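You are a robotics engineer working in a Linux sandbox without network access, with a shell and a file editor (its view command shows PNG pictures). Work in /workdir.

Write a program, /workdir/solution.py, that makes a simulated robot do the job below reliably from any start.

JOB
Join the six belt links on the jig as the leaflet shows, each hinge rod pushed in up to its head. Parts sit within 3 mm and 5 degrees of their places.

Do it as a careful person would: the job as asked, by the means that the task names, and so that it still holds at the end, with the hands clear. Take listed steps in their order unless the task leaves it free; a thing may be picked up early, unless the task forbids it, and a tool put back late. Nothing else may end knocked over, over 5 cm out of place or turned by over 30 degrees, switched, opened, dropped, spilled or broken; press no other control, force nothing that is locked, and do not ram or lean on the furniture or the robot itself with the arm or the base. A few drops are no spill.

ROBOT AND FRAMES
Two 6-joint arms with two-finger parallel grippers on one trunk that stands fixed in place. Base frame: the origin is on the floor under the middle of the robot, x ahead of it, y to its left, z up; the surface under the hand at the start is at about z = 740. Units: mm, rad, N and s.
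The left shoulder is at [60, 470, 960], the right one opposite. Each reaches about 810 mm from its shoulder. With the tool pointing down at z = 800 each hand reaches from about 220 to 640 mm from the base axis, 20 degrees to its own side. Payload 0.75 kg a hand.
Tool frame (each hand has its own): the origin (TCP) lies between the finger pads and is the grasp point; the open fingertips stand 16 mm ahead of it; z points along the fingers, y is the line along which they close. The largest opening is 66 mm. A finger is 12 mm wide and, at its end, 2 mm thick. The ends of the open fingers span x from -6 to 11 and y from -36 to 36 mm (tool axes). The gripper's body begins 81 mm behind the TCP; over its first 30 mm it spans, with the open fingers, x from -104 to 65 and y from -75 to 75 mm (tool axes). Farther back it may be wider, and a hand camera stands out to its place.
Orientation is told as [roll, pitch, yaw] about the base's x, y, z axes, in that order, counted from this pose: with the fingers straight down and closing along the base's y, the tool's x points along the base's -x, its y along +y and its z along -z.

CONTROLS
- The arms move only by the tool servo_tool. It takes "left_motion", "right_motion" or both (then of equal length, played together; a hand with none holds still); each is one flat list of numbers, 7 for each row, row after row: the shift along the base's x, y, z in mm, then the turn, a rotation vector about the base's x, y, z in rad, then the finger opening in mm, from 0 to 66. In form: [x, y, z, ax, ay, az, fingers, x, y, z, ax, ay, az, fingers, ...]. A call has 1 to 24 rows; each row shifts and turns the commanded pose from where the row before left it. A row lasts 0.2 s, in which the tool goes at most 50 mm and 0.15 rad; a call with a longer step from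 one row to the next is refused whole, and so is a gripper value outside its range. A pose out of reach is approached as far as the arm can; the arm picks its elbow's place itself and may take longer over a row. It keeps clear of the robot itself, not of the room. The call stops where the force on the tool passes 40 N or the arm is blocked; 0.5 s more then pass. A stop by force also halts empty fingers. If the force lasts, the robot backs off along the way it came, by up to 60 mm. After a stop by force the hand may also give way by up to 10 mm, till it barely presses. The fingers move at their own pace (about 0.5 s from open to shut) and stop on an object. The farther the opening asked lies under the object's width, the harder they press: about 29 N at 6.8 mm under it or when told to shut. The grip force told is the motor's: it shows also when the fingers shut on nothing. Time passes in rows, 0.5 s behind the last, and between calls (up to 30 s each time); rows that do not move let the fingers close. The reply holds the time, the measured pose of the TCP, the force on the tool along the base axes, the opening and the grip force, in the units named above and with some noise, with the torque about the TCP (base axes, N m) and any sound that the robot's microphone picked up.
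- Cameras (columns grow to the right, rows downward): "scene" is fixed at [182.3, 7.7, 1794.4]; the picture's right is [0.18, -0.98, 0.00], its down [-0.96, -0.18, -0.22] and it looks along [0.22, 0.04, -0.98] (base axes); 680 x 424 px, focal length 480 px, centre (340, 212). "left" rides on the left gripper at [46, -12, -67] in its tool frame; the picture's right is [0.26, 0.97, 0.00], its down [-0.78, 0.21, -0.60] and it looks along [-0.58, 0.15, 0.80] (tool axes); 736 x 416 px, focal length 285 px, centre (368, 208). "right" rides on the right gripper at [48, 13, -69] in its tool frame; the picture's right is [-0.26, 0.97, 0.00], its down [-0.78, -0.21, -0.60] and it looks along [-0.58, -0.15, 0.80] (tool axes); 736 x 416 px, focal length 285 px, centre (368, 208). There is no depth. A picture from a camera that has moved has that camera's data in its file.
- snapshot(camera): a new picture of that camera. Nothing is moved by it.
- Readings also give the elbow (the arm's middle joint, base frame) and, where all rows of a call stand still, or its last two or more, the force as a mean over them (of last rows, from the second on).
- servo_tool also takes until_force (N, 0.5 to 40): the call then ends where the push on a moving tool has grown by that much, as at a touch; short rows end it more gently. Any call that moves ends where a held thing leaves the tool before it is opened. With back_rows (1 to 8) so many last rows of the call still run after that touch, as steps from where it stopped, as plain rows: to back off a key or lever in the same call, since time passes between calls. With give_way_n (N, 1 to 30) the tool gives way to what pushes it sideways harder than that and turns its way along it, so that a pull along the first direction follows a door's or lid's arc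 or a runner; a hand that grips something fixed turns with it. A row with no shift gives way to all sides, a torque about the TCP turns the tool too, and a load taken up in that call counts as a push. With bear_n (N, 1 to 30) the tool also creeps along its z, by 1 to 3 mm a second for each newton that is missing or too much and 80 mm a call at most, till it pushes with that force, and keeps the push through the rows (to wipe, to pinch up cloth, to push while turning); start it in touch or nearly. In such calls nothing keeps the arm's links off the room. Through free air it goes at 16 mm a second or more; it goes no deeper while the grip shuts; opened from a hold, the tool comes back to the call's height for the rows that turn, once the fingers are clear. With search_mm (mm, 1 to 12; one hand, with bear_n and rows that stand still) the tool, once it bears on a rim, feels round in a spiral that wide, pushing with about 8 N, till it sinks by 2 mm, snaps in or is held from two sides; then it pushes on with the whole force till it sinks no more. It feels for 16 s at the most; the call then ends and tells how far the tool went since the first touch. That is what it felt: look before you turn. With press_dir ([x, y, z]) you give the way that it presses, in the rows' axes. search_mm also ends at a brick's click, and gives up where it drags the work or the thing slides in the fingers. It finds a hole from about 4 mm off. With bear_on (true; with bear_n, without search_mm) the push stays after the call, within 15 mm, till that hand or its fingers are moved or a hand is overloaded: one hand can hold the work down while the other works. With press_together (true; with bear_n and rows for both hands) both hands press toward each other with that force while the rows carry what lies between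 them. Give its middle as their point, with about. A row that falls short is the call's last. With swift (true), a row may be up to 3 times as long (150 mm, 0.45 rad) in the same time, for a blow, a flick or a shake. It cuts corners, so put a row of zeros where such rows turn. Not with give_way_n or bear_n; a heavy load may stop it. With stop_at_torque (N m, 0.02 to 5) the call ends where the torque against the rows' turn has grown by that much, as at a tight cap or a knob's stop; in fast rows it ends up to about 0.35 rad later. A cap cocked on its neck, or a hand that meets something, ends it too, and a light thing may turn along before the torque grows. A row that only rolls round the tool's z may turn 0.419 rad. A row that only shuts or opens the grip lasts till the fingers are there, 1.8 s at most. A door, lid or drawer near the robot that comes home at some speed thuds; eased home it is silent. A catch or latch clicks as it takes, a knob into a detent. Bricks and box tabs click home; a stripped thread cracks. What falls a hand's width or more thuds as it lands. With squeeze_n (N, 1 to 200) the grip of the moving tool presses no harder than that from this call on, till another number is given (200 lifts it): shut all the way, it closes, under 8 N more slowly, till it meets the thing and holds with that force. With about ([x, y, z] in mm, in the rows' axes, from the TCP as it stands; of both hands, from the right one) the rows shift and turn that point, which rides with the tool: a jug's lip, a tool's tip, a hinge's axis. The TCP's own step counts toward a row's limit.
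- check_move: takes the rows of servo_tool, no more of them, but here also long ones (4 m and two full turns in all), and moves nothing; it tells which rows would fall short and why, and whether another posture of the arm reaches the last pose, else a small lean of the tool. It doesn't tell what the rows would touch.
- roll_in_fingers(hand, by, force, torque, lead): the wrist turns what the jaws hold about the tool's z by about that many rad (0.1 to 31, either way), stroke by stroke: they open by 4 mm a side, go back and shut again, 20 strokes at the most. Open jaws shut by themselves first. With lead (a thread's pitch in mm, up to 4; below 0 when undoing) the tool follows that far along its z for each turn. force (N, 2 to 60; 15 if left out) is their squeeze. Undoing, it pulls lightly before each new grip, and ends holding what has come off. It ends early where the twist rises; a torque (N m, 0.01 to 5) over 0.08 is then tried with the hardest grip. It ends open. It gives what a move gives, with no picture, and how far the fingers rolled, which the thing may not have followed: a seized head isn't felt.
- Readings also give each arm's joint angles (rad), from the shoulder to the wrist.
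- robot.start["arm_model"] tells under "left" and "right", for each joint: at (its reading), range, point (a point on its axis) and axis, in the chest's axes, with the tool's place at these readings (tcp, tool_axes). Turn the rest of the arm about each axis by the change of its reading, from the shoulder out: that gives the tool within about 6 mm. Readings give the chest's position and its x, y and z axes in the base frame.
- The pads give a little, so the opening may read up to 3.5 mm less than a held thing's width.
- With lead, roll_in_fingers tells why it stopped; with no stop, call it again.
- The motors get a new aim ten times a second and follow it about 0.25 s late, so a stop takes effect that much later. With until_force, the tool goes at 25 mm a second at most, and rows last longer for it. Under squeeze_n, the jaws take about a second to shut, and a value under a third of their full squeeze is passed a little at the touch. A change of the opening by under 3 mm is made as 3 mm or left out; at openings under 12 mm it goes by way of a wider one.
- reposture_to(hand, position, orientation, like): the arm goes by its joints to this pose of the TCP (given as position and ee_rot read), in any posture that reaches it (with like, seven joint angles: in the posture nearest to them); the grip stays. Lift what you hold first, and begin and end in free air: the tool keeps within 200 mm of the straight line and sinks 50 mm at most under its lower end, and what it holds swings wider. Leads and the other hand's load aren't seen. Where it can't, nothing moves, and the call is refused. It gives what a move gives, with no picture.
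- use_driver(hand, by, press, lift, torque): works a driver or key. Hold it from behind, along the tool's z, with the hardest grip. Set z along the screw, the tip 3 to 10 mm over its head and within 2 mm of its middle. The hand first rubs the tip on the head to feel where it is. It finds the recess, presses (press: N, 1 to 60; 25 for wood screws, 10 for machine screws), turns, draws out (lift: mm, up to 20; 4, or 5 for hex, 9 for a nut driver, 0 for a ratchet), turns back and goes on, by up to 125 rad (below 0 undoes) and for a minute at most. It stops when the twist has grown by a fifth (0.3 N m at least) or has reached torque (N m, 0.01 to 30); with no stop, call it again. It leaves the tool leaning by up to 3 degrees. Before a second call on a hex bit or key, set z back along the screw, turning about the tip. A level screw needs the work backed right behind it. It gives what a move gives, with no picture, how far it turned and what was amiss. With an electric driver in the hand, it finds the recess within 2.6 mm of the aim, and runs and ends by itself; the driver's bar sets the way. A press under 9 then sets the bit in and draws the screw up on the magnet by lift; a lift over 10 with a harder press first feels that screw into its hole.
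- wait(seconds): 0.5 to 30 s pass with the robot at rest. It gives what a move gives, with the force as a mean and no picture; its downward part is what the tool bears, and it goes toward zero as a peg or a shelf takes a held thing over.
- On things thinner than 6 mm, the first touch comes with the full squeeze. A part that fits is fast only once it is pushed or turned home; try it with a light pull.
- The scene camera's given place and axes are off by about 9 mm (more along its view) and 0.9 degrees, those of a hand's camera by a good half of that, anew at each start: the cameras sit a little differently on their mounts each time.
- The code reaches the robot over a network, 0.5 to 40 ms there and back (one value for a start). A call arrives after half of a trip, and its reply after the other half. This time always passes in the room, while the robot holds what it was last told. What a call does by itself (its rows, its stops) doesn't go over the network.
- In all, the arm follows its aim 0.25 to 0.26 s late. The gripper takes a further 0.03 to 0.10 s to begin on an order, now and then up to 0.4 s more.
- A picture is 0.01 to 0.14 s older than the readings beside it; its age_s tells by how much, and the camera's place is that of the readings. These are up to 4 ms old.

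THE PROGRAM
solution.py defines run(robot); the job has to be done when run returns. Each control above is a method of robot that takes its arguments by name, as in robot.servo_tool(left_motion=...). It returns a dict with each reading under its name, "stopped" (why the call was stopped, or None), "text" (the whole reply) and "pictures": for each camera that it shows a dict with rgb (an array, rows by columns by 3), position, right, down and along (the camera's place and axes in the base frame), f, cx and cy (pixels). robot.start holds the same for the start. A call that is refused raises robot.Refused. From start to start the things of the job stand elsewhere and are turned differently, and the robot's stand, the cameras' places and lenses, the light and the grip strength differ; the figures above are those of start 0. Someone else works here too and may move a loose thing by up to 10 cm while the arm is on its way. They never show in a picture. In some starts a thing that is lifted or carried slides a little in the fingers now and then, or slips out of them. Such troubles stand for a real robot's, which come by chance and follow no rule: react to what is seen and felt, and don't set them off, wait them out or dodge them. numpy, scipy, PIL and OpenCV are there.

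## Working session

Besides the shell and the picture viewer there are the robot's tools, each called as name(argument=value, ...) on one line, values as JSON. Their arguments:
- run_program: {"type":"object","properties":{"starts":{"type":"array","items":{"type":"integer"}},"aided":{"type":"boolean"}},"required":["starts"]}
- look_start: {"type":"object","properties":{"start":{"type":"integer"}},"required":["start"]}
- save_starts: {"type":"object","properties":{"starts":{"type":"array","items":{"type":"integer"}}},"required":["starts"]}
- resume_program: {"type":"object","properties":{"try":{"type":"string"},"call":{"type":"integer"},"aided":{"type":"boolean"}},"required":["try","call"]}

Start 0 reads:
t: 0.0
left_position: [327.7, 132.9, 1053.3]
left_ee_rot: [0.012, 0.009, -0.004]
left_wrist_force: [-0.2, -0.3, 0.4]
left_wrist_torque: [-0.04, 0.01, 0.01]
left_width: 66.0
left_grasp_force: 0.0
left_joint angles: [0.901, 0.258, 0.0, 1.253, 0.0, 1.648, 0.895]
left_elbow: [143.0, 365.1, 1235.0]
right_position: [398.7, -214.4, 1004.1]
right_ee_rot: [-0.011, 0.012, 0.003]
right_wrist_force: [0.1, 0.2, 1.2]
right_wrist_torque: [0.0, -0.01, 0.0]
right_width: 66.0
right_grasp_force: 0.0
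right_joint angles: [0.648, 0.243, 0.0, 1.44, 0.0, 1.477, 0.642]
right_elbow: [163.1, -392.1, 1237.0]
chest position: [0.1, 0.0, 960.1]
chest axes: [[1.0, 0.0, 0.0], [0.0, 1.0, 0.0], [0.0, 0.0, 1.0]]
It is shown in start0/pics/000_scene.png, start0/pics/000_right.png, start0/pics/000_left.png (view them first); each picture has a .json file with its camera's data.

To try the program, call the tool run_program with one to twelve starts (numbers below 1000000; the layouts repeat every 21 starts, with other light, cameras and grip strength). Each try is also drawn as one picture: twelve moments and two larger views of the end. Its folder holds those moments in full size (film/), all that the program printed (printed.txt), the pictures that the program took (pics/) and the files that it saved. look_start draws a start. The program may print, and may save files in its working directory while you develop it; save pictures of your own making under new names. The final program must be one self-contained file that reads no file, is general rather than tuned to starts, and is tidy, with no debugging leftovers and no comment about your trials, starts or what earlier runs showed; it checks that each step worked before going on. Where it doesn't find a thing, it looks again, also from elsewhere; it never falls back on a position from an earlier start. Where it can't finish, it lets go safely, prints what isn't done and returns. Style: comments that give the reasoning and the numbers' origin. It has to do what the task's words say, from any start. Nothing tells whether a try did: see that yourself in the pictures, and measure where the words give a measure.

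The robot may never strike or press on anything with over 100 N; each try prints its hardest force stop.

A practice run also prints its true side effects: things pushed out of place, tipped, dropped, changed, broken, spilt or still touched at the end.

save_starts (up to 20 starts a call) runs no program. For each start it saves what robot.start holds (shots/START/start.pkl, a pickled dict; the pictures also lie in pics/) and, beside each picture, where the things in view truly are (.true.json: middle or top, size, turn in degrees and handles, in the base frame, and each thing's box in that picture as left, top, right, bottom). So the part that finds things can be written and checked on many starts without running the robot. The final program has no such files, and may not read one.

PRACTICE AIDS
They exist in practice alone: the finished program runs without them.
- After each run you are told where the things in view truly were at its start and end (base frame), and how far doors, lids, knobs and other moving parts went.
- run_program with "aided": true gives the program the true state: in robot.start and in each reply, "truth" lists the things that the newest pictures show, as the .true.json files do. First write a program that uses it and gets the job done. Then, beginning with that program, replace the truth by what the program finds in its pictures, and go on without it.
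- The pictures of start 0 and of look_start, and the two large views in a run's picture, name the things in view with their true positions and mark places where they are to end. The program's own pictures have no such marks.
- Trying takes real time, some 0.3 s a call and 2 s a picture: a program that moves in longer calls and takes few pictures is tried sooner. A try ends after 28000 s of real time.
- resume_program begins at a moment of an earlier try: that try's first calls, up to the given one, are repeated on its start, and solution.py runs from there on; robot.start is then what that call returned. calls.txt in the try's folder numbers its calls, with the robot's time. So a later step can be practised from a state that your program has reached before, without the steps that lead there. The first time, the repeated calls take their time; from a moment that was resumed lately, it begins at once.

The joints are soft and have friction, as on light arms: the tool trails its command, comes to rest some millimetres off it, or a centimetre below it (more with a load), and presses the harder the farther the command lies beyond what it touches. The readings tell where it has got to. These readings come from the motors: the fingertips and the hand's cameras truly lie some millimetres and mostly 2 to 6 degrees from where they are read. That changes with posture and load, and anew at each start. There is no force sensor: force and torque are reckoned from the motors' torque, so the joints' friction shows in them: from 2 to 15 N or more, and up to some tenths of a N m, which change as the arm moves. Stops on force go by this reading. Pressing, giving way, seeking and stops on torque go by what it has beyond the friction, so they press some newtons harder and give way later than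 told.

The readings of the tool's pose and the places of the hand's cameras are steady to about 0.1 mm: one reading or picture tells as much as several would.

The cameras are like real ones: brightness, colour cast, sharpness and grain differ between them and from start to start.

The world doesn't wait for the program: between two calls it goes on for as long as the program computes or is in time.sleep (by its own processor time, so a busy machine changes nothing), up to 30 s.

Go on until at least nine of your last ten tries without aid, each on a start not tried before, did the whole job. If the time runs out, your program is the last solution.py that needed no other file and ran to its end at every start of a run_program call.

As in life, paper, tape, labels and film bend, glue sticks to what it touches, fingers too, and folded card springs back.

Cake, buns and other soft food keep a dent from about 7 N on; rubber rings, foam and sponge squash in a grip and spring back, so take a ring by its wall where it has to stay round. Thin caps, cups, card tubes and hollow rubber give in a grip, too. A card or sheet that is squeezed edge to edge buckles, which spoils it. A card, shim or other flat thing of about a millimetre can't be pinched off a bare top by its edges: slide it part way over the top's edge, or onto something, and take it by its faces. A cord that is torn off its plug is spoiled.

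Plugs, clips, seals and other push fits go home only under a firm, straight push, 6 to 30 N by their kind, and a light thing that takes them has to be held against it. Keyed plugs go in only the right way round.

```bash
cd /workdir; ls -laR . | head -50; cat start0/pics/*.json; nproc; free -g; python3 -c "import sys, numpy, scipy, cv2; print(sys.version, numpy.__version__, scipy.__version__, cv2.__version__)"
```

```text
.:
total 16
drwxr-xr-x  4 agent agent 4096 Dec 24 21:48 .
drwxr-xr-x 22 root  root  4096 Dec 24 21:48 ..
drwxr-xr-x  2 agent agent 4096 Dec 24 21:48 pics
drwxr-xr-x  3 agent agent 4096 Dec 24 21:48 start0

./pics:
total 8
drwxr-xr-x 2 agent agent 4096 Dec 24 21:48 .
drwxr-xr-x 4 agent agent 4096 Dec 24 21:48 ..

./start0:
total 12
drwxr-xr-x 3 agent agent 4096 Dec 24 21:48 .
drwxr-xr-x 4 agent agent 4096 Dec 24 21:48 ..
drwxr-xr-x 2 agent agent 4096 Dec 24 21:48 pics

./start0/pics:
total 1168
drwxr-xr-x 2 agent agent   4096 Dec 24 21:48 .
drwxr-xr-x 3 agent agent   4096 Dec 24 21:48 ..
-rw-r--r-- 1 agent agent    195 Jan  1  1970 000_left.json
-rw-r--r-- 1 agent agent 383506 Jan  1  1970 000_left.png
-rw-r--r-- 1 agent agent    199 Jan  1  1970 000_right.json
-rw-r--r-- 1 agent agent 333055 Jan  1  1970 000_right.png
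-rw-r--r-- 1 agent agent    193 Jan  1  1970 000_scene.json
-rw-r--r-- 1 agent agent 454632 Jan  1  1970 000_scene.png
{"position": [282.6, 119.4, 1120.3], "right": [-0.2533, 0.9673, 0.015], "down": [0.7818, 0.1956, 0.5921], "along": [0.5697, 0.1617, -0.8058], "f": 285.2, "cx": 368.0, "cy": 208.0, "age_s": 0.099}{"position": [351.7, -201.5, 1074.1], "right": [0.2519, 0.9677, -0.0138], "down": [0.7843, -0.1958, 0.5887], "along": [0.5669, -0.1591, -0.8082], "f": 285.2, "cx": 368.0, "cy": 208.0, "age_s": 0.078}{"position": [182.3, 7.7, 1794.4], "right": [0.1801, -0.9837, 0.0], "down": [-0.9593, -0.1756, -0.221], "along": [0.2174, 0.0398, -0.9753], "f": 480.1, "cx": 340.0, "cy": 212.0, "age_s": 0.099}2
               total        used        free      shared  buff/cache   available
Mem:               3           0           3           0           0           3
Swap:              0           0           0
3.13.15 (main, Aug  5 2026, 12:25:43) [GCC 15.3.0] 2.3.5 1.16.1 4.12.0
```

View /workdir/start0/pics/000_scene.png

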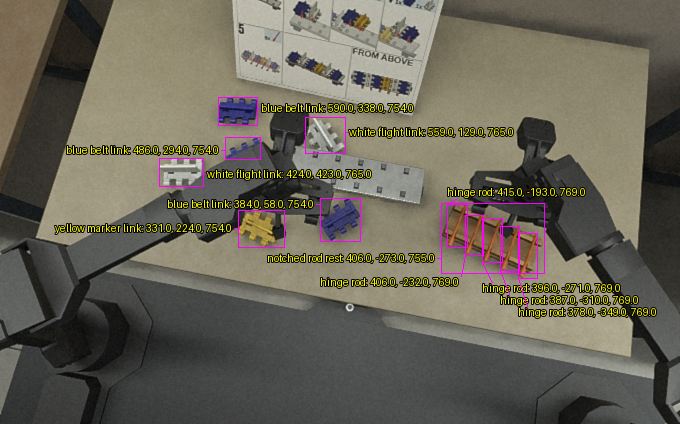

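View /workdir/start0/pics/000_right.png

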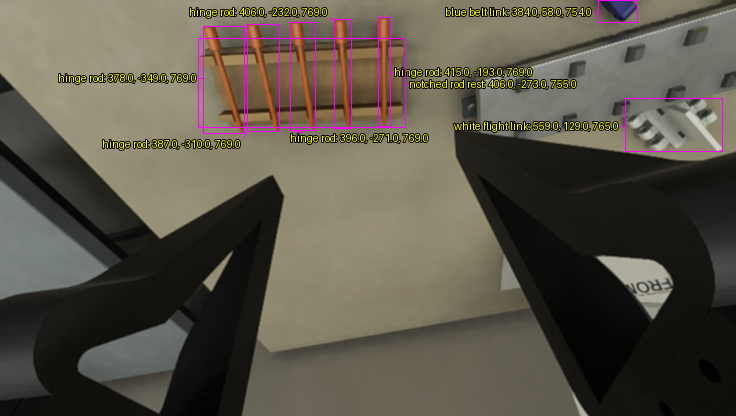

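View /workdir/start0/pics/000_left.png

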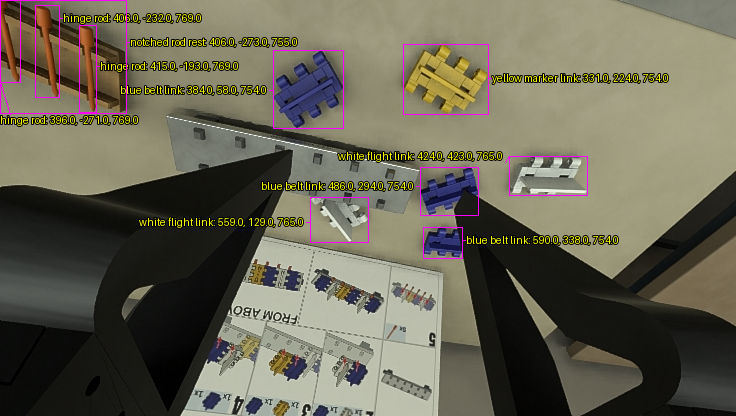

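save_starts(starts=[0,1,2,3,4,5,6,7,8,9,10,11,12,13,14,15,16,17,18,19])

```text
shots/0: start.pkl, pics/000_scene.true.json, pics/000_right.true.json, pics/000_left.true.json
shots/1: start.pkl, pics/000_scene.true.json, pics/000_right.true.json, pics/000_left.true.json
shots/2: start.pkl, pics/000_scene.true.json, pics/000_right.true.json, pics/000_left.true.json
shots/3: start.pkl, pics/000_scene.true.json, pics/000_right.true.json, pics/000_left.true.json
shots/4: start.pkl, pics/000_scene.true.json, pics/000_right.true.json, pics/000_left.true.json
shots/5: start.pkl, pics/000_scene.true.json, pics/000_right.true.json, pics/000_left.true.json
shots/6: start.pkl, pics/000_scene.true.json, pics/000_right.true.json, pics/000_left.true.json
shots/7: start.pkl, pics/000_scene.true.json, pics/000_right.true.json, pics/000_left.true.json
shots/8: start.pkl, pics/000_scene.true.json, pics/000_right.true.json, pics/000_left.true.json
shots/9: start.pkl, pics/000_scene.true.json, pics/000_right.true.json, pics/000_left.true.json
shots/10: start.pkl, pics/000_scene.true.json, pics/000_right.true.json, pics/000_left.true.json
shots/11: start.pkl, pics/000_scene.true.json, pics/000_right.true.json, pics/000_left.true.json
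shots/12: start.pkl, pics/000_scene.true.json, pics/000_right.true.json, pics/000_left.true.json
shots/13: start.pkl, pics/000_scene.true.json, pics/000_right.true.json, pics/000_left.true.json
shots/14: start.pkl, pics/000_scene.true.json, pics/000_right.true.json, pics/000_left.true.json
shots/15: start.pkl, pics/000_scene.true.json, pics/000_right.true.json, pics/000_left.true.json
shots/16: start.pkl, pics/000_scene.true.json, pics/000_right.true.json, pics/000_left.true.json
shots/17: start.pkl, pics/000_scene.true.json, pics/000_right.true.json, pics/000_left.true.json
shots/18: start.pkl, pics/000_scene.true.json, pics/000_right.true.json, pics/000_left.true.json
shots/19: start.pkl, pics/000_scene.true.json, pics/000_right.true.json, pics/000_left.true.json
```

look_start(start=1)

```text
t: 0.0
left_position: [340.4, 91.2, 1027.6]
left_ee_rot: [0.014, 0.01, -0.005]
left_wrist_force: [-0.5, -0.1, -0.2]
left_wrist_torque: [0.02, 0.03, -0.01]
left_width: 66.1
left_grasp_force: 0.1
left_joint angles: [0.934, 0.414, 0.0, 1.103, 0.0, 1.642, 0.929]
left_elbow: [164.0, 329.0, 1211.0]
right_position: [351.8, -224.2, 1079.1]
right_ee_rot: [-0.008, 0.014, 0.004]
right_wrist_force: [0.4, 0.7, 0.0]
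right_wrist_torque: [-0.02, 0.01, 0.03]
right_width: 66.1
right_grasp_force: 0.0
right_joint angles: [0.698, 0.089, 0.0, 1.398, 0.002, 1.67, 0.695]
right_elbow: [125.8, -414.9, 1254.0]
chest position: [-0.1, 0.1, 959.8]
chest axes: [[1.0, 0.0, 0.0], [0.0, 1.0, 0.0], [0.0, 0.0, 1.0]]
pictures: runs/002_start1/pics/000_scene.png, runs/002_start1/pics/000_right.png, runs/002_start1/pics/000_left.png
```

```bash
cd /workdir; ls shots/0 shots/0/pics; cat shots/0/pics/000_scene.true.json; echo; python3 -c "
import pickle
d=pickle.load(open('shots/0/start.pkl','rb'))
for k,v in d.items():
    if k=='pictures':
        for c,p in v.items(): print(c,{a:(b if a!='rgb' else b.shape) for a,b in p.items()})
    else: print(k,repr(v))
"
```

```text
shots/0:
pics
start.pkl

shots/0/pics:
000_left.json
000_left.png
000_left.true.json
000_right.json
000_right.png
000_right.true.json
000_scene.json
000_scene.png
000_scene.true.json
{"time_s": 0.0, "things": [{"name": "blue belt link", "centre": [590.0, 338.0, 754.0], "size": [64.0, 84.0, 29.0], "yaw": -174.0, "tilt": 0, "foot_top_z": [740.0, 769.0], "box": [218, 97, 257, 125]}, {"name": "white flight link", "centre": [424.0, 423.0, 765.0], "size": [64.0, 84.0, 50.0], "yaw": 11.0, "tilt": 0, "foot_top_z": [740.0, 790.0], "box": [159, 158, 203, 186]}, {"name": "blue belt link", "centre": [384.0, 58.0, 754.0], "size": [64.0, 84.0, 29.0], "yaw": -138.0, "tilt": 0, "foot_top_z": [740.0, 769.0], "box": [320, 198, 360, 241]}, {"name": "yellow marker link", "centre": [331.0, 224.0, 754.0], "size": [64.0, 84.0, 29.0], "yaw": -14.0, "tilt": 0, "foot_top_z": [740.0, 769.0], "box": [238, 210, 284, 247]}, {"name": "white flight link", "centre": [559.0, 129.0, 765.0], "size": [64.0, 84.0, 50.0], "yaw": -48.0, "tilt": 0, "foot_top_z": [740.0, 790.0],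 "box": [305, 117, 345, 153]}, {"name": "blue belt link", "centre": [486.0, 294.0, 754.0], "size": [64.0, 84.0, 29.0], "yaw": -145.0, "tilt": 0, "foot_top_z": [740.0, 769.0], "box": [225, 137, 260, 159]}, {"name": "hinge rod", "centre": [415.0, -193.0, 769.0], "size": [11.0, 11.0, 101.0], "yaw": -103.0, "tilt": 90, "foot_top_z": [762.0, 775.0], "box": [447, 204, 467, 247]}, {"name": "hinge rod", "centre": [406.0, -232.0, 769.0], "size": [11.0, 11.0, 101.0], "yaw": -103.0, "tilt": 90, "foot_top_z": [762.0, 775.0], "box": [465, 215, 483, 255]}, {"name": "hinge rod", "centre": [396.0, -271.0, 769.0], "size": [11.0, 11.0, 101.0], "yaw": -103.0, "tilt": 90, "foot_top_z": [762.0, 775.0], "box": [482, 218, 502, 262]}, {"name": "hinge rod", "centre": [387.0, -310.0, 769.0], "size": [11.0, 11.0, 101.0], "yaw": -103.0, "tilt": 90, "foot_top_z": [762.0, 775.0], "box": [500, 226, 519, 270]}, {"name": "hinge rod", "centre": [378.0, -349.0, 769.0], "size": [11.0, 11.0, 101.0], "yaw": -103.0, "tilt": 90, "foot_top_z": [762.0, 775.0], "box": [518, 233, 537, 278]}, {"name": "notched rod rest", "centre": [406.0, -273.0, 755.0], "size": [200.0, 80.0, 31.0], "yaw": -103.0, "tilt": 0, "foot_top_z": [740.0, 771.0], "box": [441, 203, 544, 273]}]}
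stopped None
text 't: 0.0\nleft_position: [327.7, 132.9, 1053.3]\nleft_ee_rot: [0.012, 0.009, -0.004]\nleft_wrist_force: [-0.2, -0.3, 0.4]\nleft_wrist_torque: [-0.04, 0.01, 0.01]\nleft_width: 66.0\nleft_grasp_force: 0.0\nleft_joint angles: [0.901, 0.258, 0.0, 1.253, 0.0, 1.648, 0.895]\nleft_elbow: [143.0, 365.1, 1235.0]\nright_position: [398.7, -214.4, 1004.1]\nright_ee_rot: [-0.011, 0.012, 0.003]\nright_wrist_force: [0.1, 0.2, 1.2]\nright_wrist_torque: [0.0, -0.01, 0.0]\nright_width: 66.0\nright_grasp_force: 0.0\nright_joint angles: [0.648, 0.243, 0.0, 1.44, 0.0, 1.477, 0.642]\nright_elbow: [163.1, -392.1, 1237.0]\nchest position: [0.1, 0.0, 960.1]\nchest axes: [[1.0, 0.0, 0.0], [0.0, 1.0, 0.0], [0.0, 0.0, 1.0]]'
t 0.0
left_position [327.7, 132.9, 1053.3]
left_ee_rot [0.012, 0.009, -0.004]
left_wrist_force [-0.2, -0.3, 0.4]
left_wrist_torque [-0.04, 0.01, 0.01]
left_width 66.0
left_grasp_force 0.0
left_joint angles [0.901, 0.258, 0.0, 1.253, 0.0, 1.648, 0.895]
left_elbow [143.0, 365.1, 1235.0]
right_position [398.7, -214.4, 1004.1]
right_ee_rot [-0.011, 0.012, 0.003]
right_wrist_force [0.1, 0.2, 1.2]
right_wrist_torque [0.0, -0.01, 0.0]
right_width 66.0
right_grasp_force 0.0
right_joint angles [0.648, 0.243, 0.0, 1.44, 0.0, 1.477, 0.642]
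right_elbow [163.1, -392.1, 1237.0]
chest position [0.1, 0.0, 960.1]
chest axes [[1.0, 0.0, 0.0], [0.0, 1.0, 0.0], [0.0, 0.0, 1.0]]
scene {'position': array([ 182.3,    7.7, 1794.4]), 'right': array([ 0.1801, -0.9837,  0.    ]), 'down': array([-0.9593, -0.1756, -0.221 ]), 'along': array([ 0.2174,  0.0398, -0.9753]), 'f': 480.1, 'cx': 340.0, 'cy': 212.0, 'age_s': 0.099, 'rgb': (424, 680, 3)}
right {'position': array([ 351.7, -201.5, 1074.1]), 'right': array([ 0.2519,  0.9677, -0.0138]), 'down': array([ 0.7843, -0.1958,  0.5887]), 'along': array([ 0.5669, -0.1591, -0.8082]), 'f': 285.2, 'cx': 368.0, 'cy': 208.0, 'age_s': 0.078, 'rgb': (416, 736, 3)}
left {'position': array([ 282.6,  119.4, 1120.3]), 'right': array([-0.2533,  0.9673,  0.015 ]), 'down': array([0.7818, 0.1956, 0.5921]), 'along': array([ 0.5697,  0.1617, -0.8058]), 'f': 285.2, 'cx': 368.0, 'cy': 208.0, 'age_s': 0.099, 'rgb': (416, 736, 3)}
arm_model {'left': {'at': [0.89989, 0.25813, 0.0, 1.25245, -0.00035, 1.64742, 0.89605], 'range': [[-3.05433, 3.05433], [-1.81514, 1.22173], [0.0, 0.0], [0.03491, 3.10669], [-3.05433, 3.05433], [-1.8326, 2.19911], [-3.05433, 3.05433]], 'point': [[60.0, 470.0, -48.0], [60.0, 470.0, 0.0], [60.0, 470.0, 0.0], [143.4, 364.9, 274.8], [267.5, 208.5, 286.9], [329.6, 130.3, 292.9], [328.5, 131.7, 188.2]], 'axis': [[0.0, 0.0, -1.0], [0.7833, 0.6216, 0.0], [0.0, 0.0, 0.0], [0.7833, 0.6216, 0.0], [-0.6205, 0.7819, -0.0602], [0.7833, 0.6216, 0.0003], [0.0099, -0.013, 0.9999]], 'slides': [False, False, False, False, False, False, False], 'tcp': [327.7, 132.9, 93.2], 'tool_axes': [[-1.0, 0.003, 0.0092], [0.0031, 0.9999, 0.013], [-0.0092, 0.013, -0.9999]]}, 'right': {'at': [0.64717, 0.2419, 0.0, 1.43972, -0.00017, 1.47742, 0.64263], 'range': [[-3.05433, 3.05433], [-1.81514, 1.22173], [0.0,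 0.0], [0.03491, 3.10669], [-3.05433, 3.05433], [-1.8326, 2.19911], [-3.05433, 3.05433]], 'point': [[60.0, -470.0, -48.1], [60.0, -470.0, 0.0], [60.0, -470.0, 0.0], [163.5, -391.8, 277.0], [322.0, -272.0, 254.9], [401.3, -212.0, 243.8], [399.9, -213.2, 139.1]], 'axis': [[0.0, 0.0, 1.0], [-0.6029, 0.7978, 0.0], [0.0, 0.0, 0.0], [-0.6029, 0.7978, 0.0], [0.7929, 0.5992, -0.1106], [-0.6029, 0.7978, -0.0002], [-0.0138, -0.0107, -0.9998]], 'slides': [False, False, False, False, False, False, False], 'tcp': [398.7, -214.2, 44.1], 'tool_axes': [[-0.9999, -0.0037, 0.013], [-0.0038, 0.9999, -0.0106], [-0.013, -0.0107, -0.9999]]}}
```

View /workdir/runs/002_start1/pics/000_scene.png

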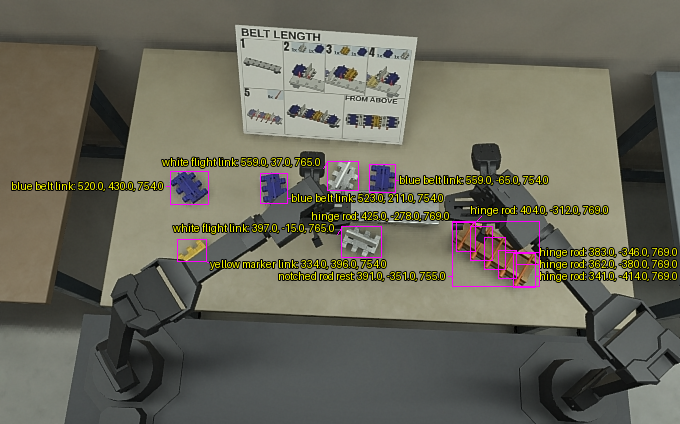

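```bash
cd /workdir; mkdir -p my; python3 -c "
from PIL import Image
for k in range(0,20,6):
    ims=[Image.open(f'shots/{i}/pics/000_scene.png') for i in range(k,min(k+6,20))]
    W=Image.new('RGB',(680*2,424*3))
    for j,im in enumerate(ims): W.paste(im,((j%2)*680,(j//2)*424))
    W.save(f'my/scenes{k}.png')
"
```

```text
(no output)
```

View /workdir/my/scenes0.png

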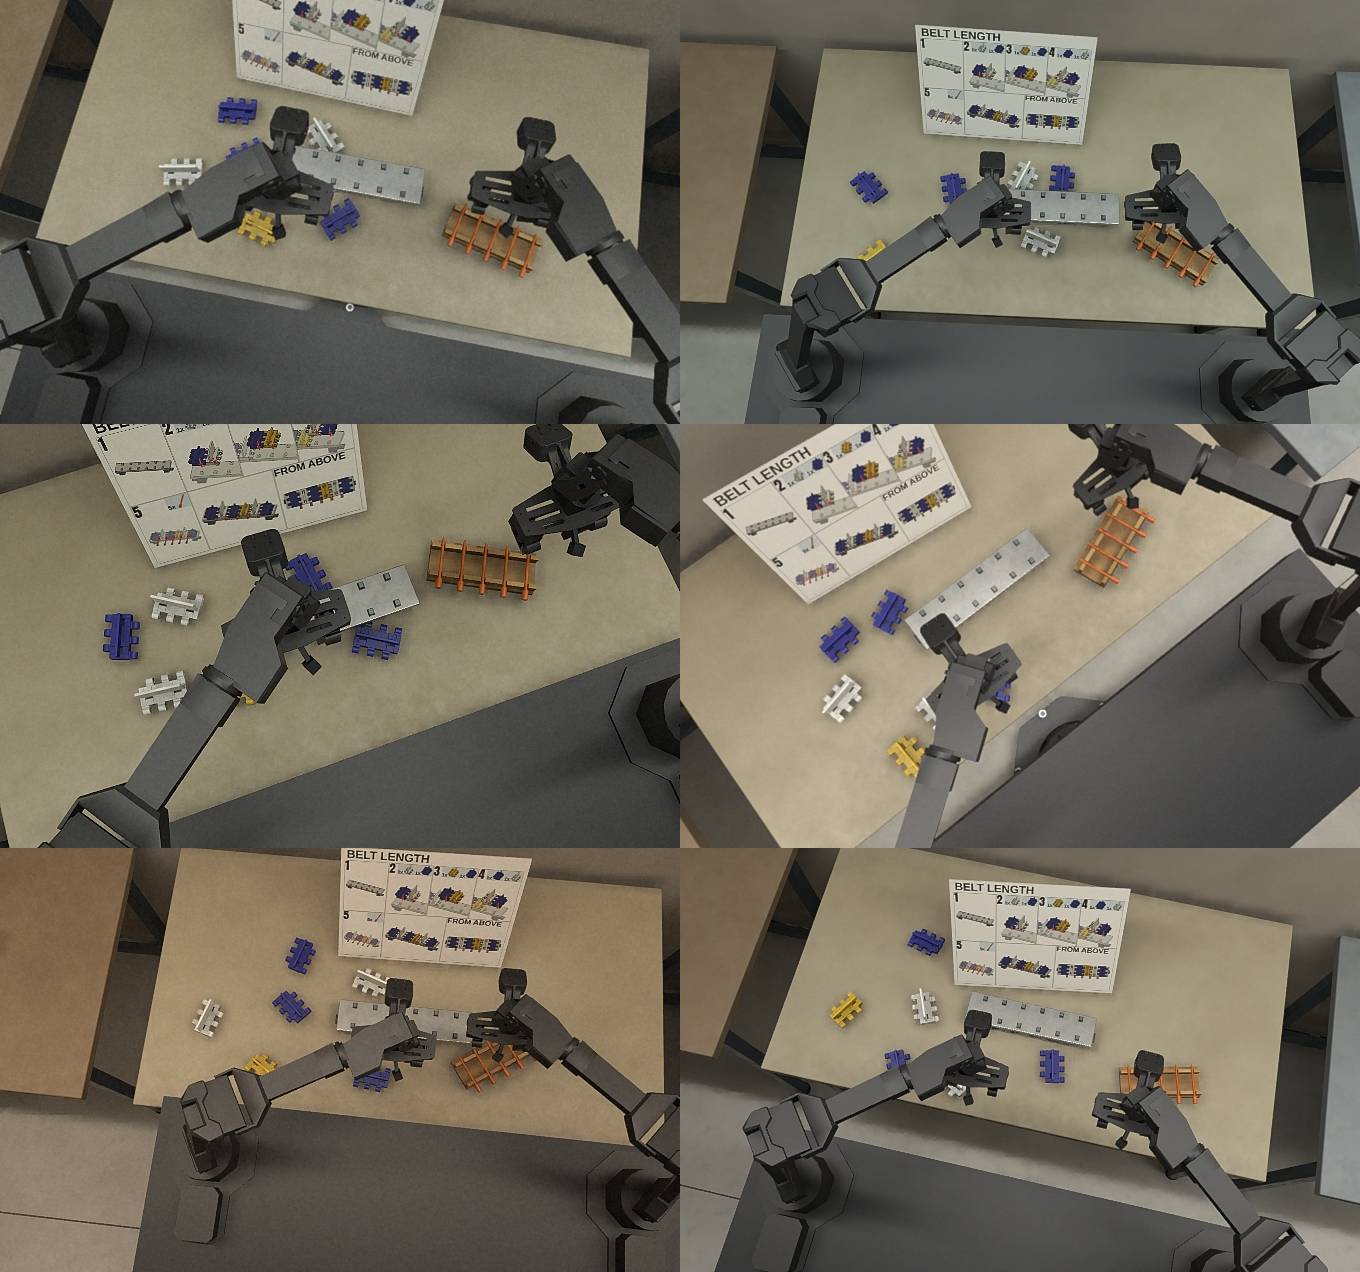

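View /workdir/my/scenes6.png

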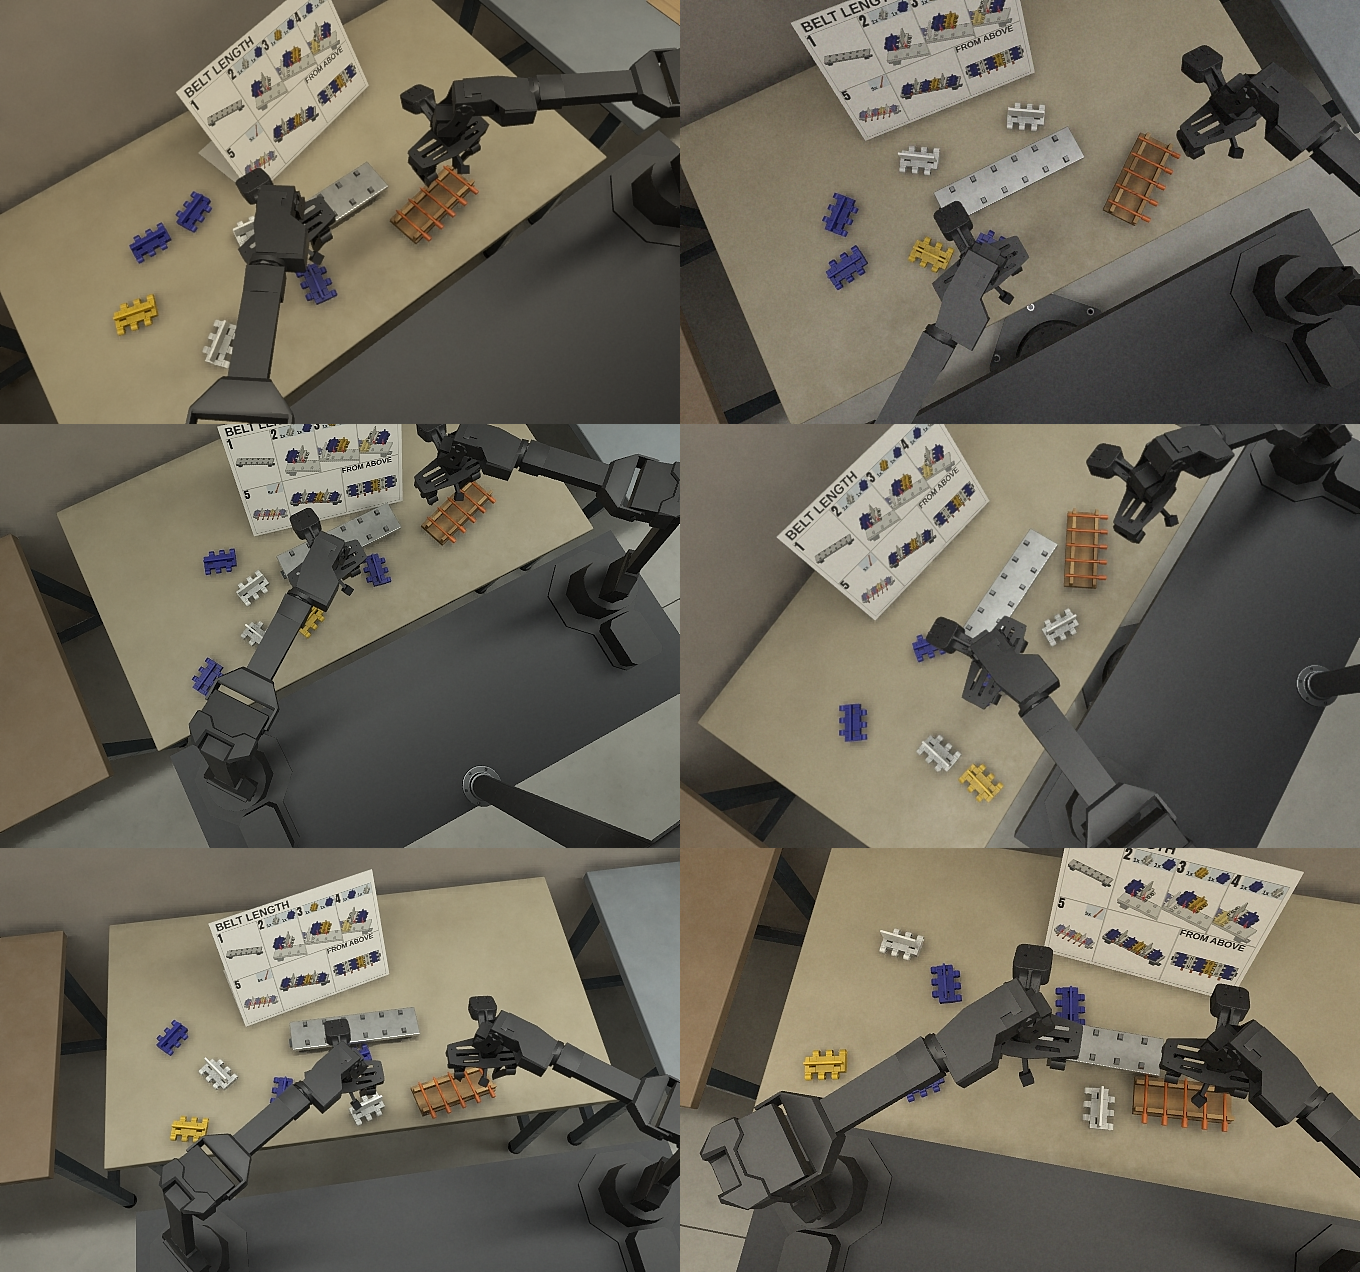

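View /workdir/my/scenes12.png

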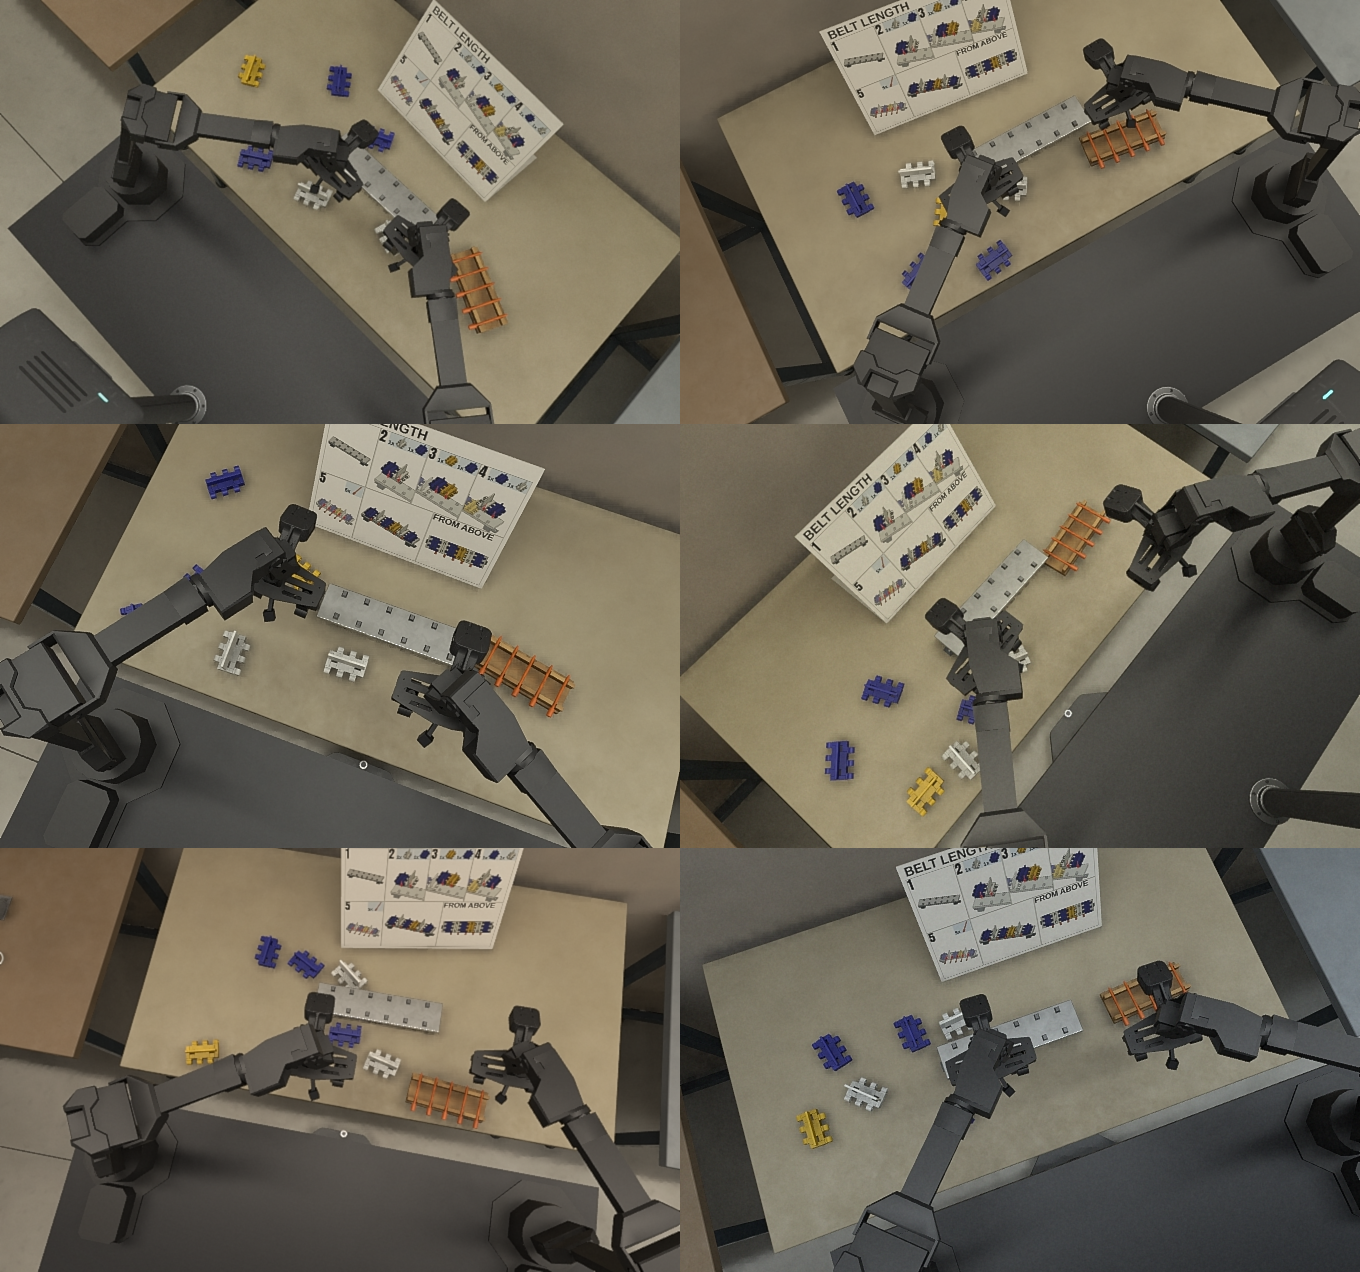

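```bash
cd /workdir; python3 -c "
import json,pickle
for i in range(20):
    th={}
    for c in ['scene','left','right']:
        for t in json.load(open(f'shots/{i}/pics/000_{c}.true.json'))['things']:
            th[(t['name'],tuple(t['centre']))]=t
    d=pickle.load(open(f'shots/{i}/start.pkl','rb'))
    print(i, d['left_position'], d['right_position'], d['scene']['position'], d['scene']['f'], d['left']['f'], d['right']['f'],d['chest position'])
    print('   ',[ (t['name'][:6],t['centre'],t['yaw']) for t in th.values() if 'hinge' not in t['name']])
"
```

```text
Traceback (most recent call last):
  File "<string>", line 9, in <module>
    print(i, d['left_position'], d['right_position'], d['scene']['position'], d['scene']['f'], d['left']['f'], d['right']['f'],d['chest position'])
                                                      ~^^^^^^^^^
KeyError: 'scene'
```

```bash
cd /workdir; python3 -c "
import json,pickle
for i in range(20):
    th={}
    for c in ['scene','left','right']:
        for t in json.load(open(f'shots/{i}/pics/000_{c}.true.json'))['things']:
            th[(t['name'],tuple(t['centre']))]=t
    d=pickle.load(open(f'shots/{i}/start.pkl','rb'))
    p=d['pictures']
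    print(i, d['left_position'], d['right_position'], p['scene']['position'], p['scene']['f'], p['left']['f'], p['right']['f'],d['chest position'], d['left_elbow'][2], d['arm_model']['left']['point'][1])
    print('   ',[ (t['name'][:3],*[int(x) for x in t['centre']],int(t['yaw'])) for t in th.values() if 'hinge' not in t['name']])
"
```

```text
0 [327.7, 132.9, 1053.3] [398.7, -214.4, 1004.1] [ 182.3    7.7 1794.4] 480.1 285.2 285.2 [0.1, 0.0, 960.1] 1235.0 [60.0, 470.0, 0.0]
    [('blu', 590, 338, 754, -174), ('whi', 424, 423, 765, 11), ('blu', 384, 58, 754, -138), ('yel', 331, 224, 754, -14), ('whi', 559, 129, 765, -48), ('blu', 486, 294, 754, -145), ('not', 406, -273, 755, -103)]
1 [340.4, 91.2, 1027.6] [351.8, -224.2, 1079.1] [  16.6   37.7 2163.3] 582.5 285.2 285.2 [-0.1, 0.1, 959.8] 1211.0 [60.0, 470.0, 0.0]
    [('blu', 520, 430, 754, 131), ('whi', 559, 37, 765, -114), ('blu', 559, -65, 754, -94), ('yel', 334, 396, 754, 43), ('whi', 397, -15, 765, 159), ('blu', 523, 211, 754, -78), ('not', 391, -351, 755, -122)]
2 [343.0, 81.0, 1032.9] [376.4, -307.8, 1009.3] [ 192.2   69.1 1807.9] 582.5 285.2 285.2 [0.1, -0.1, 960.0] 1203.1 [60.0, 470.0, 0.0]
    [('blu', 359, -63, 754, -32), ('whi', 397, 333, 765, 174), ('blu', 518, 17, 754, -83), ('yel', 359, 206, 754, -14), ('whi', 542, 264, 765, 148), ('blu', 522, 379, 754, 71), ('not', 426, -299, 755, -118), ('lea', 715, 70, 873, -93)]
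3 [343.8, 78.1, 969.9] [459.7, -300.8, 1004.7] [ 268.6   41.3 1808.1] 499.7 285.2 285.2 [0.1, 0.1, 960.0] 1201.1 [60.0, 470.0, 0.0]
    [('blu', 614, 142, 754, -156), ('whi', 374, 187, 765, 94), ('blu', 351, 50, 754, -133), ('yel', 338, 289, 754, 93), ('whi', 524, 330, 765, -167), ('blu', 632, 263, 754, -174), ('not', 439, -342, 755, -69)]
4 [269.8, 104.0, 1071.3] [333.1, -114.2, 1003.5] [  18.4  140.6 2161.1] 582.5 285.2 285.2 [-0.0, 0.1, 960.0] 1238.0 [60.0, 470.0, 0.0]
    [('blu', 288, 126, 754, 173), ('whi', 397, 556, 765, -107), ('blu', 449, 346, 754, -43), ('yel', 280, 392, 754, -34), ('whi', 534, 150, 765, 161), ('blu', 590, 341, 754, -107), ('not', 372, -170, 755, -56), ('lea', 701, 36, 873, -89)]
5 [326.4, 133.7, 1034.3] [303.5, -181.0, 1080.8] [  66.5  -11.2 2180. ] 582.5 285.2 285.2 [-0.1, -0.1, 960.0] 1236.0 [60.0, 470.0, 0.0]
    [('blu', 479, -19, 754, 102), ('whi', 384, 222, 765, 152), ('blu', 391, 361, 754, 116), ('yel', 509, 540, 754, 60), ('whi', 559, 340, 765, 113), ('blu', 746, 387, 754, -14), ('not', 498, -294, 755, -76)]
6 [346.4, 232.0, 994.0] [341.9, -83.0, 969.8] [  64.7  325.9 1784.7] 505.4 285.2 285.2 [-0.0, 0.0, 960.1] 1254.7 [60.0, 470.0, 0.0]
    [('blu', 360, 200, 754, 78), ('whi', 546, 243, 765, -9), ('blu', 665, 329, 754, 25), ('yel', 527, 541, 754, -16), ('whi', 369, 426, 765, 37), ('blu', 654, 444, 754, -3), ('not', 360, -122, 755, -81), ('lea', 758, 17, 873, -76)]
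7 [349.0, 40.7, 969.0] [386.6, -394.7, 1011.6] [ 316.    12.  1810.2] 482.2 285.2 285.2 [0.0, -0.0, 960.0] 1171.0 [60.0, 470.0, 0.0]
    [('blu', 627, 282, 754, 41), ('whi', 659, 72, 765, 147), ('blu', 406, 12, 754, 125), ('yel', 455, 141, 754, -51), ('whi', 641, -188, 765, -32), ('blu', 514, 317, 754, 7), ('not', 398, -347, 755, -54)]
8 [333.1, 116.7, 1000.9] [398.4, -201.7, 992.9] [  80.9  207.9 1878. ] 445.2 285.2 285.2 [-0.0, -0.1, 960.1] 1225.9 [60.0, 470.0, 0.0]
    [('blu', 377, -47, 754, 78), ('whi', 483, 267, 765, -169), ('blu', 321, 470, 754, -150), ('yel', 339, 172, 754, 23), ('whi', 355, 306, 765, 115), ('blu', 589, 313, 754, 161), ('not', 426, -324, 755, -72), ('lea', 661, -24, 873, -103)]
9 [362.2, 352.2, 1005.0] [288.4, -1.9, 1046.2] [ 250.7  429.8 1814.8] 455.0 285.2 285.2 [-0.1, -0.1, 960.0] 1264.1 [60.0, 470.0, 0.0]
    [('blu', 388, 367, 754, -25), ('whi', 410, 560, 765, -98), ('blu', 569, 362, 754, -38), ('yel', 294, 563, 754, 78), ('whi', 330, 161, 765, -28), ('blu', 617, 610, 754, 37), ('not', 389, -40, 755, -62)]
10 [327.4, 132.2, 1003.6] [320.8, -146.7, 1031.0] [ -74.3  185.2 2122. ] 582.5 285.2 285.2 [-0.0, -0.1, 960.1] 1233.9 [60.0, 470.0, 0.0]
    [('blu', 438, 260, 754, 76), ('whi', 515, 421, 765, 127), ('blu', 510, 69, 754, 10), ('yel', 379, 500, 754, 166), ('whi', 372, 59, 765, 18), ('blu', 636, 535, 754, -134), ('not', 392, -166, 755, -78)]
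11 [315.1, 161.7, 1087.7] [335.5, -107.7, 1005.5] [ 125.7  127.4 1825. ] 525.5 285.2 285.2 [-0.0, 0.1, 959.9] 1247.1 [60.0, 470.0, 0.0]
    [('blu', 300, 372, 754, -149), ('whi', 595, 487, 765, 173), ('blu', 520, 370, 754, 106), ('yel', 299, 581, 754, -168), ('whi', 309, 2, 765, -85), ('blu', 517, 95, 754, -81), ('not', 358, -164, 755, -86), ('lea', 709, -45, 873, -96)]
12 [336.9, 102.2, 1004.1] [323.9, -140.0, 1043.0] [  43.1 -190.1 2170.6] 582.5 285.2 285.2 [0.2, -0.0, 960.1] 1217.9 [60.0, 470.0, 0.0]
    [('blu', 310, 351, 754, 32), ('whi', 346, 173, 765, 20), ('blu', 576, 166, 754, -155), ('yel', 478, 549, 754, -60), ('whi', 407, -51, 765, 162), ('blu', 626, 356, 754, 127), ('not', 459, -288, 755, -117)]
13 [327.4, 132.7, 1046.2] [368.1, -195.3, 1002.9] [  61.4  198.6 2134.8] 582.5 285.2 285.2 [-0.0, -0.0, 960.2] 1235.0 [60.0, 470.0, 0.0]
    [('blu', 263, 167, 754, -173), ('whi', 541, 228, 765, 157), ('blu', 322, 338, 754, 21), ('yel', 414, 213, 754, 57), ('whi', 400, 48, 765, 146), ('blu', 560, 391, 754, -91), ('not', 376, -260, 755, -98)]
14 [383.1, 259.4, 1025.4] [286.7, -35.4, 1061.3] [ 153.1   92.  1898.7] 549.4 285.2 285.2 [0.2, -0.1, 959.9] 1252.0 [60.0, 470.0, 0.0]
    [('blu', 299, 583, 754, 125), ('whi', 311, 368, 765, 93), ('blu', 419, 507, 754, 69), ('yel', 531, 305, 754, 160), ('whi', 373, 132, 765, 2), ('blu', 677, 542, 754, -142), ('not', 486, -228, 755, -101), ('lea', 740, 117, 873, -92)]
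15 [378.4, 175.4, 1002.0] [260.7, -124.3, 1097.2] [ 220.6  287.3 1838.5] 465.2 285.2 285.2 [-0.0, 0.0, 960.0] 1233.0 [60.0, 470.0, 0.0]
    [('blu', 380, 240, 754, 114), ('whi', 393, 102, 765, -27), ('blu', 581, 346, 754, 113), ('yel', 353, 445, 754, 0), ('whi', 332, 342, 765, -97), ('blu', 545, 520, 754, -137), ('not', 486, -253, 755, -84)]
16 [282.1, 58.0, 1056.8] [346.8, -296.7, 997.3] [ 161.7  -16.4 1830. ] 426.1 285.2 285.2 [0.0, 0.0, 960.1] 1211.1 [60.0, 470.0, 0.0]
    [('blu', 449, 34, 754, 2), ('whi', 613, 51, 765, 140), ('blu', 628, 176, 754, -30), ('yel', 336, 397, 754, -166), ('whi', 389, -76, 765, 166), ('blu', 646, 287, 754, -94), ('not', 332, -255, 755, -95)]
17 [380.6, 168.9, 970.9] [328.0, -128.5, 992.2] [ 220.2  182.  1880.1] 484.0 285.2 285.2 [0.1, -0.2, 960.2] 1227.9 [60.0, 470.0, 0.0]
    [('blu', 363, 266, 754, 37), ('whi', 478, 466, 765, -43), ('blu', 580, 323, 754, 94), ('yel', 443, 601, 754, 90), ('whi', 570, 211, 765, -175), ('blu', 601, 514, 754, -77), ('not', 485, -235, 755, -86), ('lea', 777, 7, 873, -90)]
18 [340.6, 91.5, 1020.1] [315.4, -159.6, 1053.6] [8.840e+01 1.700e+00 2.168e+03] 582.5 285.2 285.2 [-0.0, 0.1, 959.7] 1211.0 [60.0, 470.0, 0.0]
    [('blu', 448, -28, 754, 43), ('whi', 571, 304, 765, 173), ('blu', 349, 147, 754, 23), ('yel', 378, 453, 754, 166), ('whi', 633, 162, 765, 80), ('blu', 732, 363, 754, 92), ('not', 589, -268, 755, -94)]
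19 [342.6, 83.8, 996.3] [339.9, -243.1, 1091.0] [ 190.8  283.  1892. ] 397.0 285.2 285.2 [0.0, 0.0, 960.1] 1205.1 [60.0, 470.0, 0.0]
    [('blu', 370, 213, 754, -175), ('whi', 433, 356, 765, 112), ('blu', 333, 25, 754, -8), ('yel', 330, 523, 754, -119), ('whi', 617, 268, 765, 176), ('blu', 646, 367, 754, 99), ('not', 458, -364, 755, -53)]
```

```bash
cd /workdir; cat > solution.py <<'EOF'
import numpy as np, pickle
from scipy.spatial.transform import Rotation as Rot
R0=np.diag([-1.,1,-1])
def rpy(r): return Rot.from_euler('xyz',r).as_matrix()@R0
def run(robot):
    st={'r':robot.start}
    log=[]
    def pose(h): return np.array(st['r'][h+'_position']), rpy(st['r'][h+'_ee_rot'])
    def go(h,p,e,w=66):
        p0,Rc=pose(h); d=np.array(p)-p0; rv=Rot.from_matrix(rpy(e)@Rc.T).as_rotvec()
        n=int(max(np.linalg.norm(d)/35,np.linalg.norm(rv)/0.12,1))+1
        rows=[*(d/n),*(rv/n),w]*n
        r=robot.servo_tool(**{h+'_motion':[float(x) for x in rows]})
        st['r']=r
        print('go',h,p,e,'->',r[h+'_position'],r[h+'_ee_rot'],r['stopped'],list(r['pictures']),r['t'])
        log.append(r)
        return r
    r=go('right',[330,-330,1000],[0,0,0])
    print(r['text']); print(r.keys())
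    go('left',[500,130,1000],[0,-0.6,-0.1])
    go('left',[560,110,1000],[0,-0.9,-0.1])
    go('left',[560,30,980],[0,-0.9,-0.1])
    go('left',[560,30,940],[0,-0.9,-0.1])
    go('left',[560,110,940],[0,-0.9,-0.1])
    go('left',[480,60,900],[0,0,0])
    go('left',[480,0,860],[0,0,0])
    go('left',[384,58,830],[0,0,0])
    go('left',[331,224,830],[0,0,0])
    go('left',[331,224,800],[0,0,-0.244])
    go('left',[331,224,850],[0,0,1.3])
    go('left',[424,423,850],[0,0,0.2])
    go('left',[424,423,850],[0,0,1.5])
    go('left',[300,500,1000],[0,0,0])
    go('right',[396,-271,830],[0,0,-0.22])
    go('right',[370,-271,800],[0,0,-0.22])
    go('right',[400,-100,850],[0,0,0])
    go('right',[400,-50,810],[0,0,0])
    go('right',[330,-330,1000],[0,0,0])
    r=robot.snapshot(camera='scene'); print(r['text']); print(r.keys())
    log.append(r)
    pickle.dump(log,open('log.pkl','wb'))
EOF
```

```text
(no output)
```

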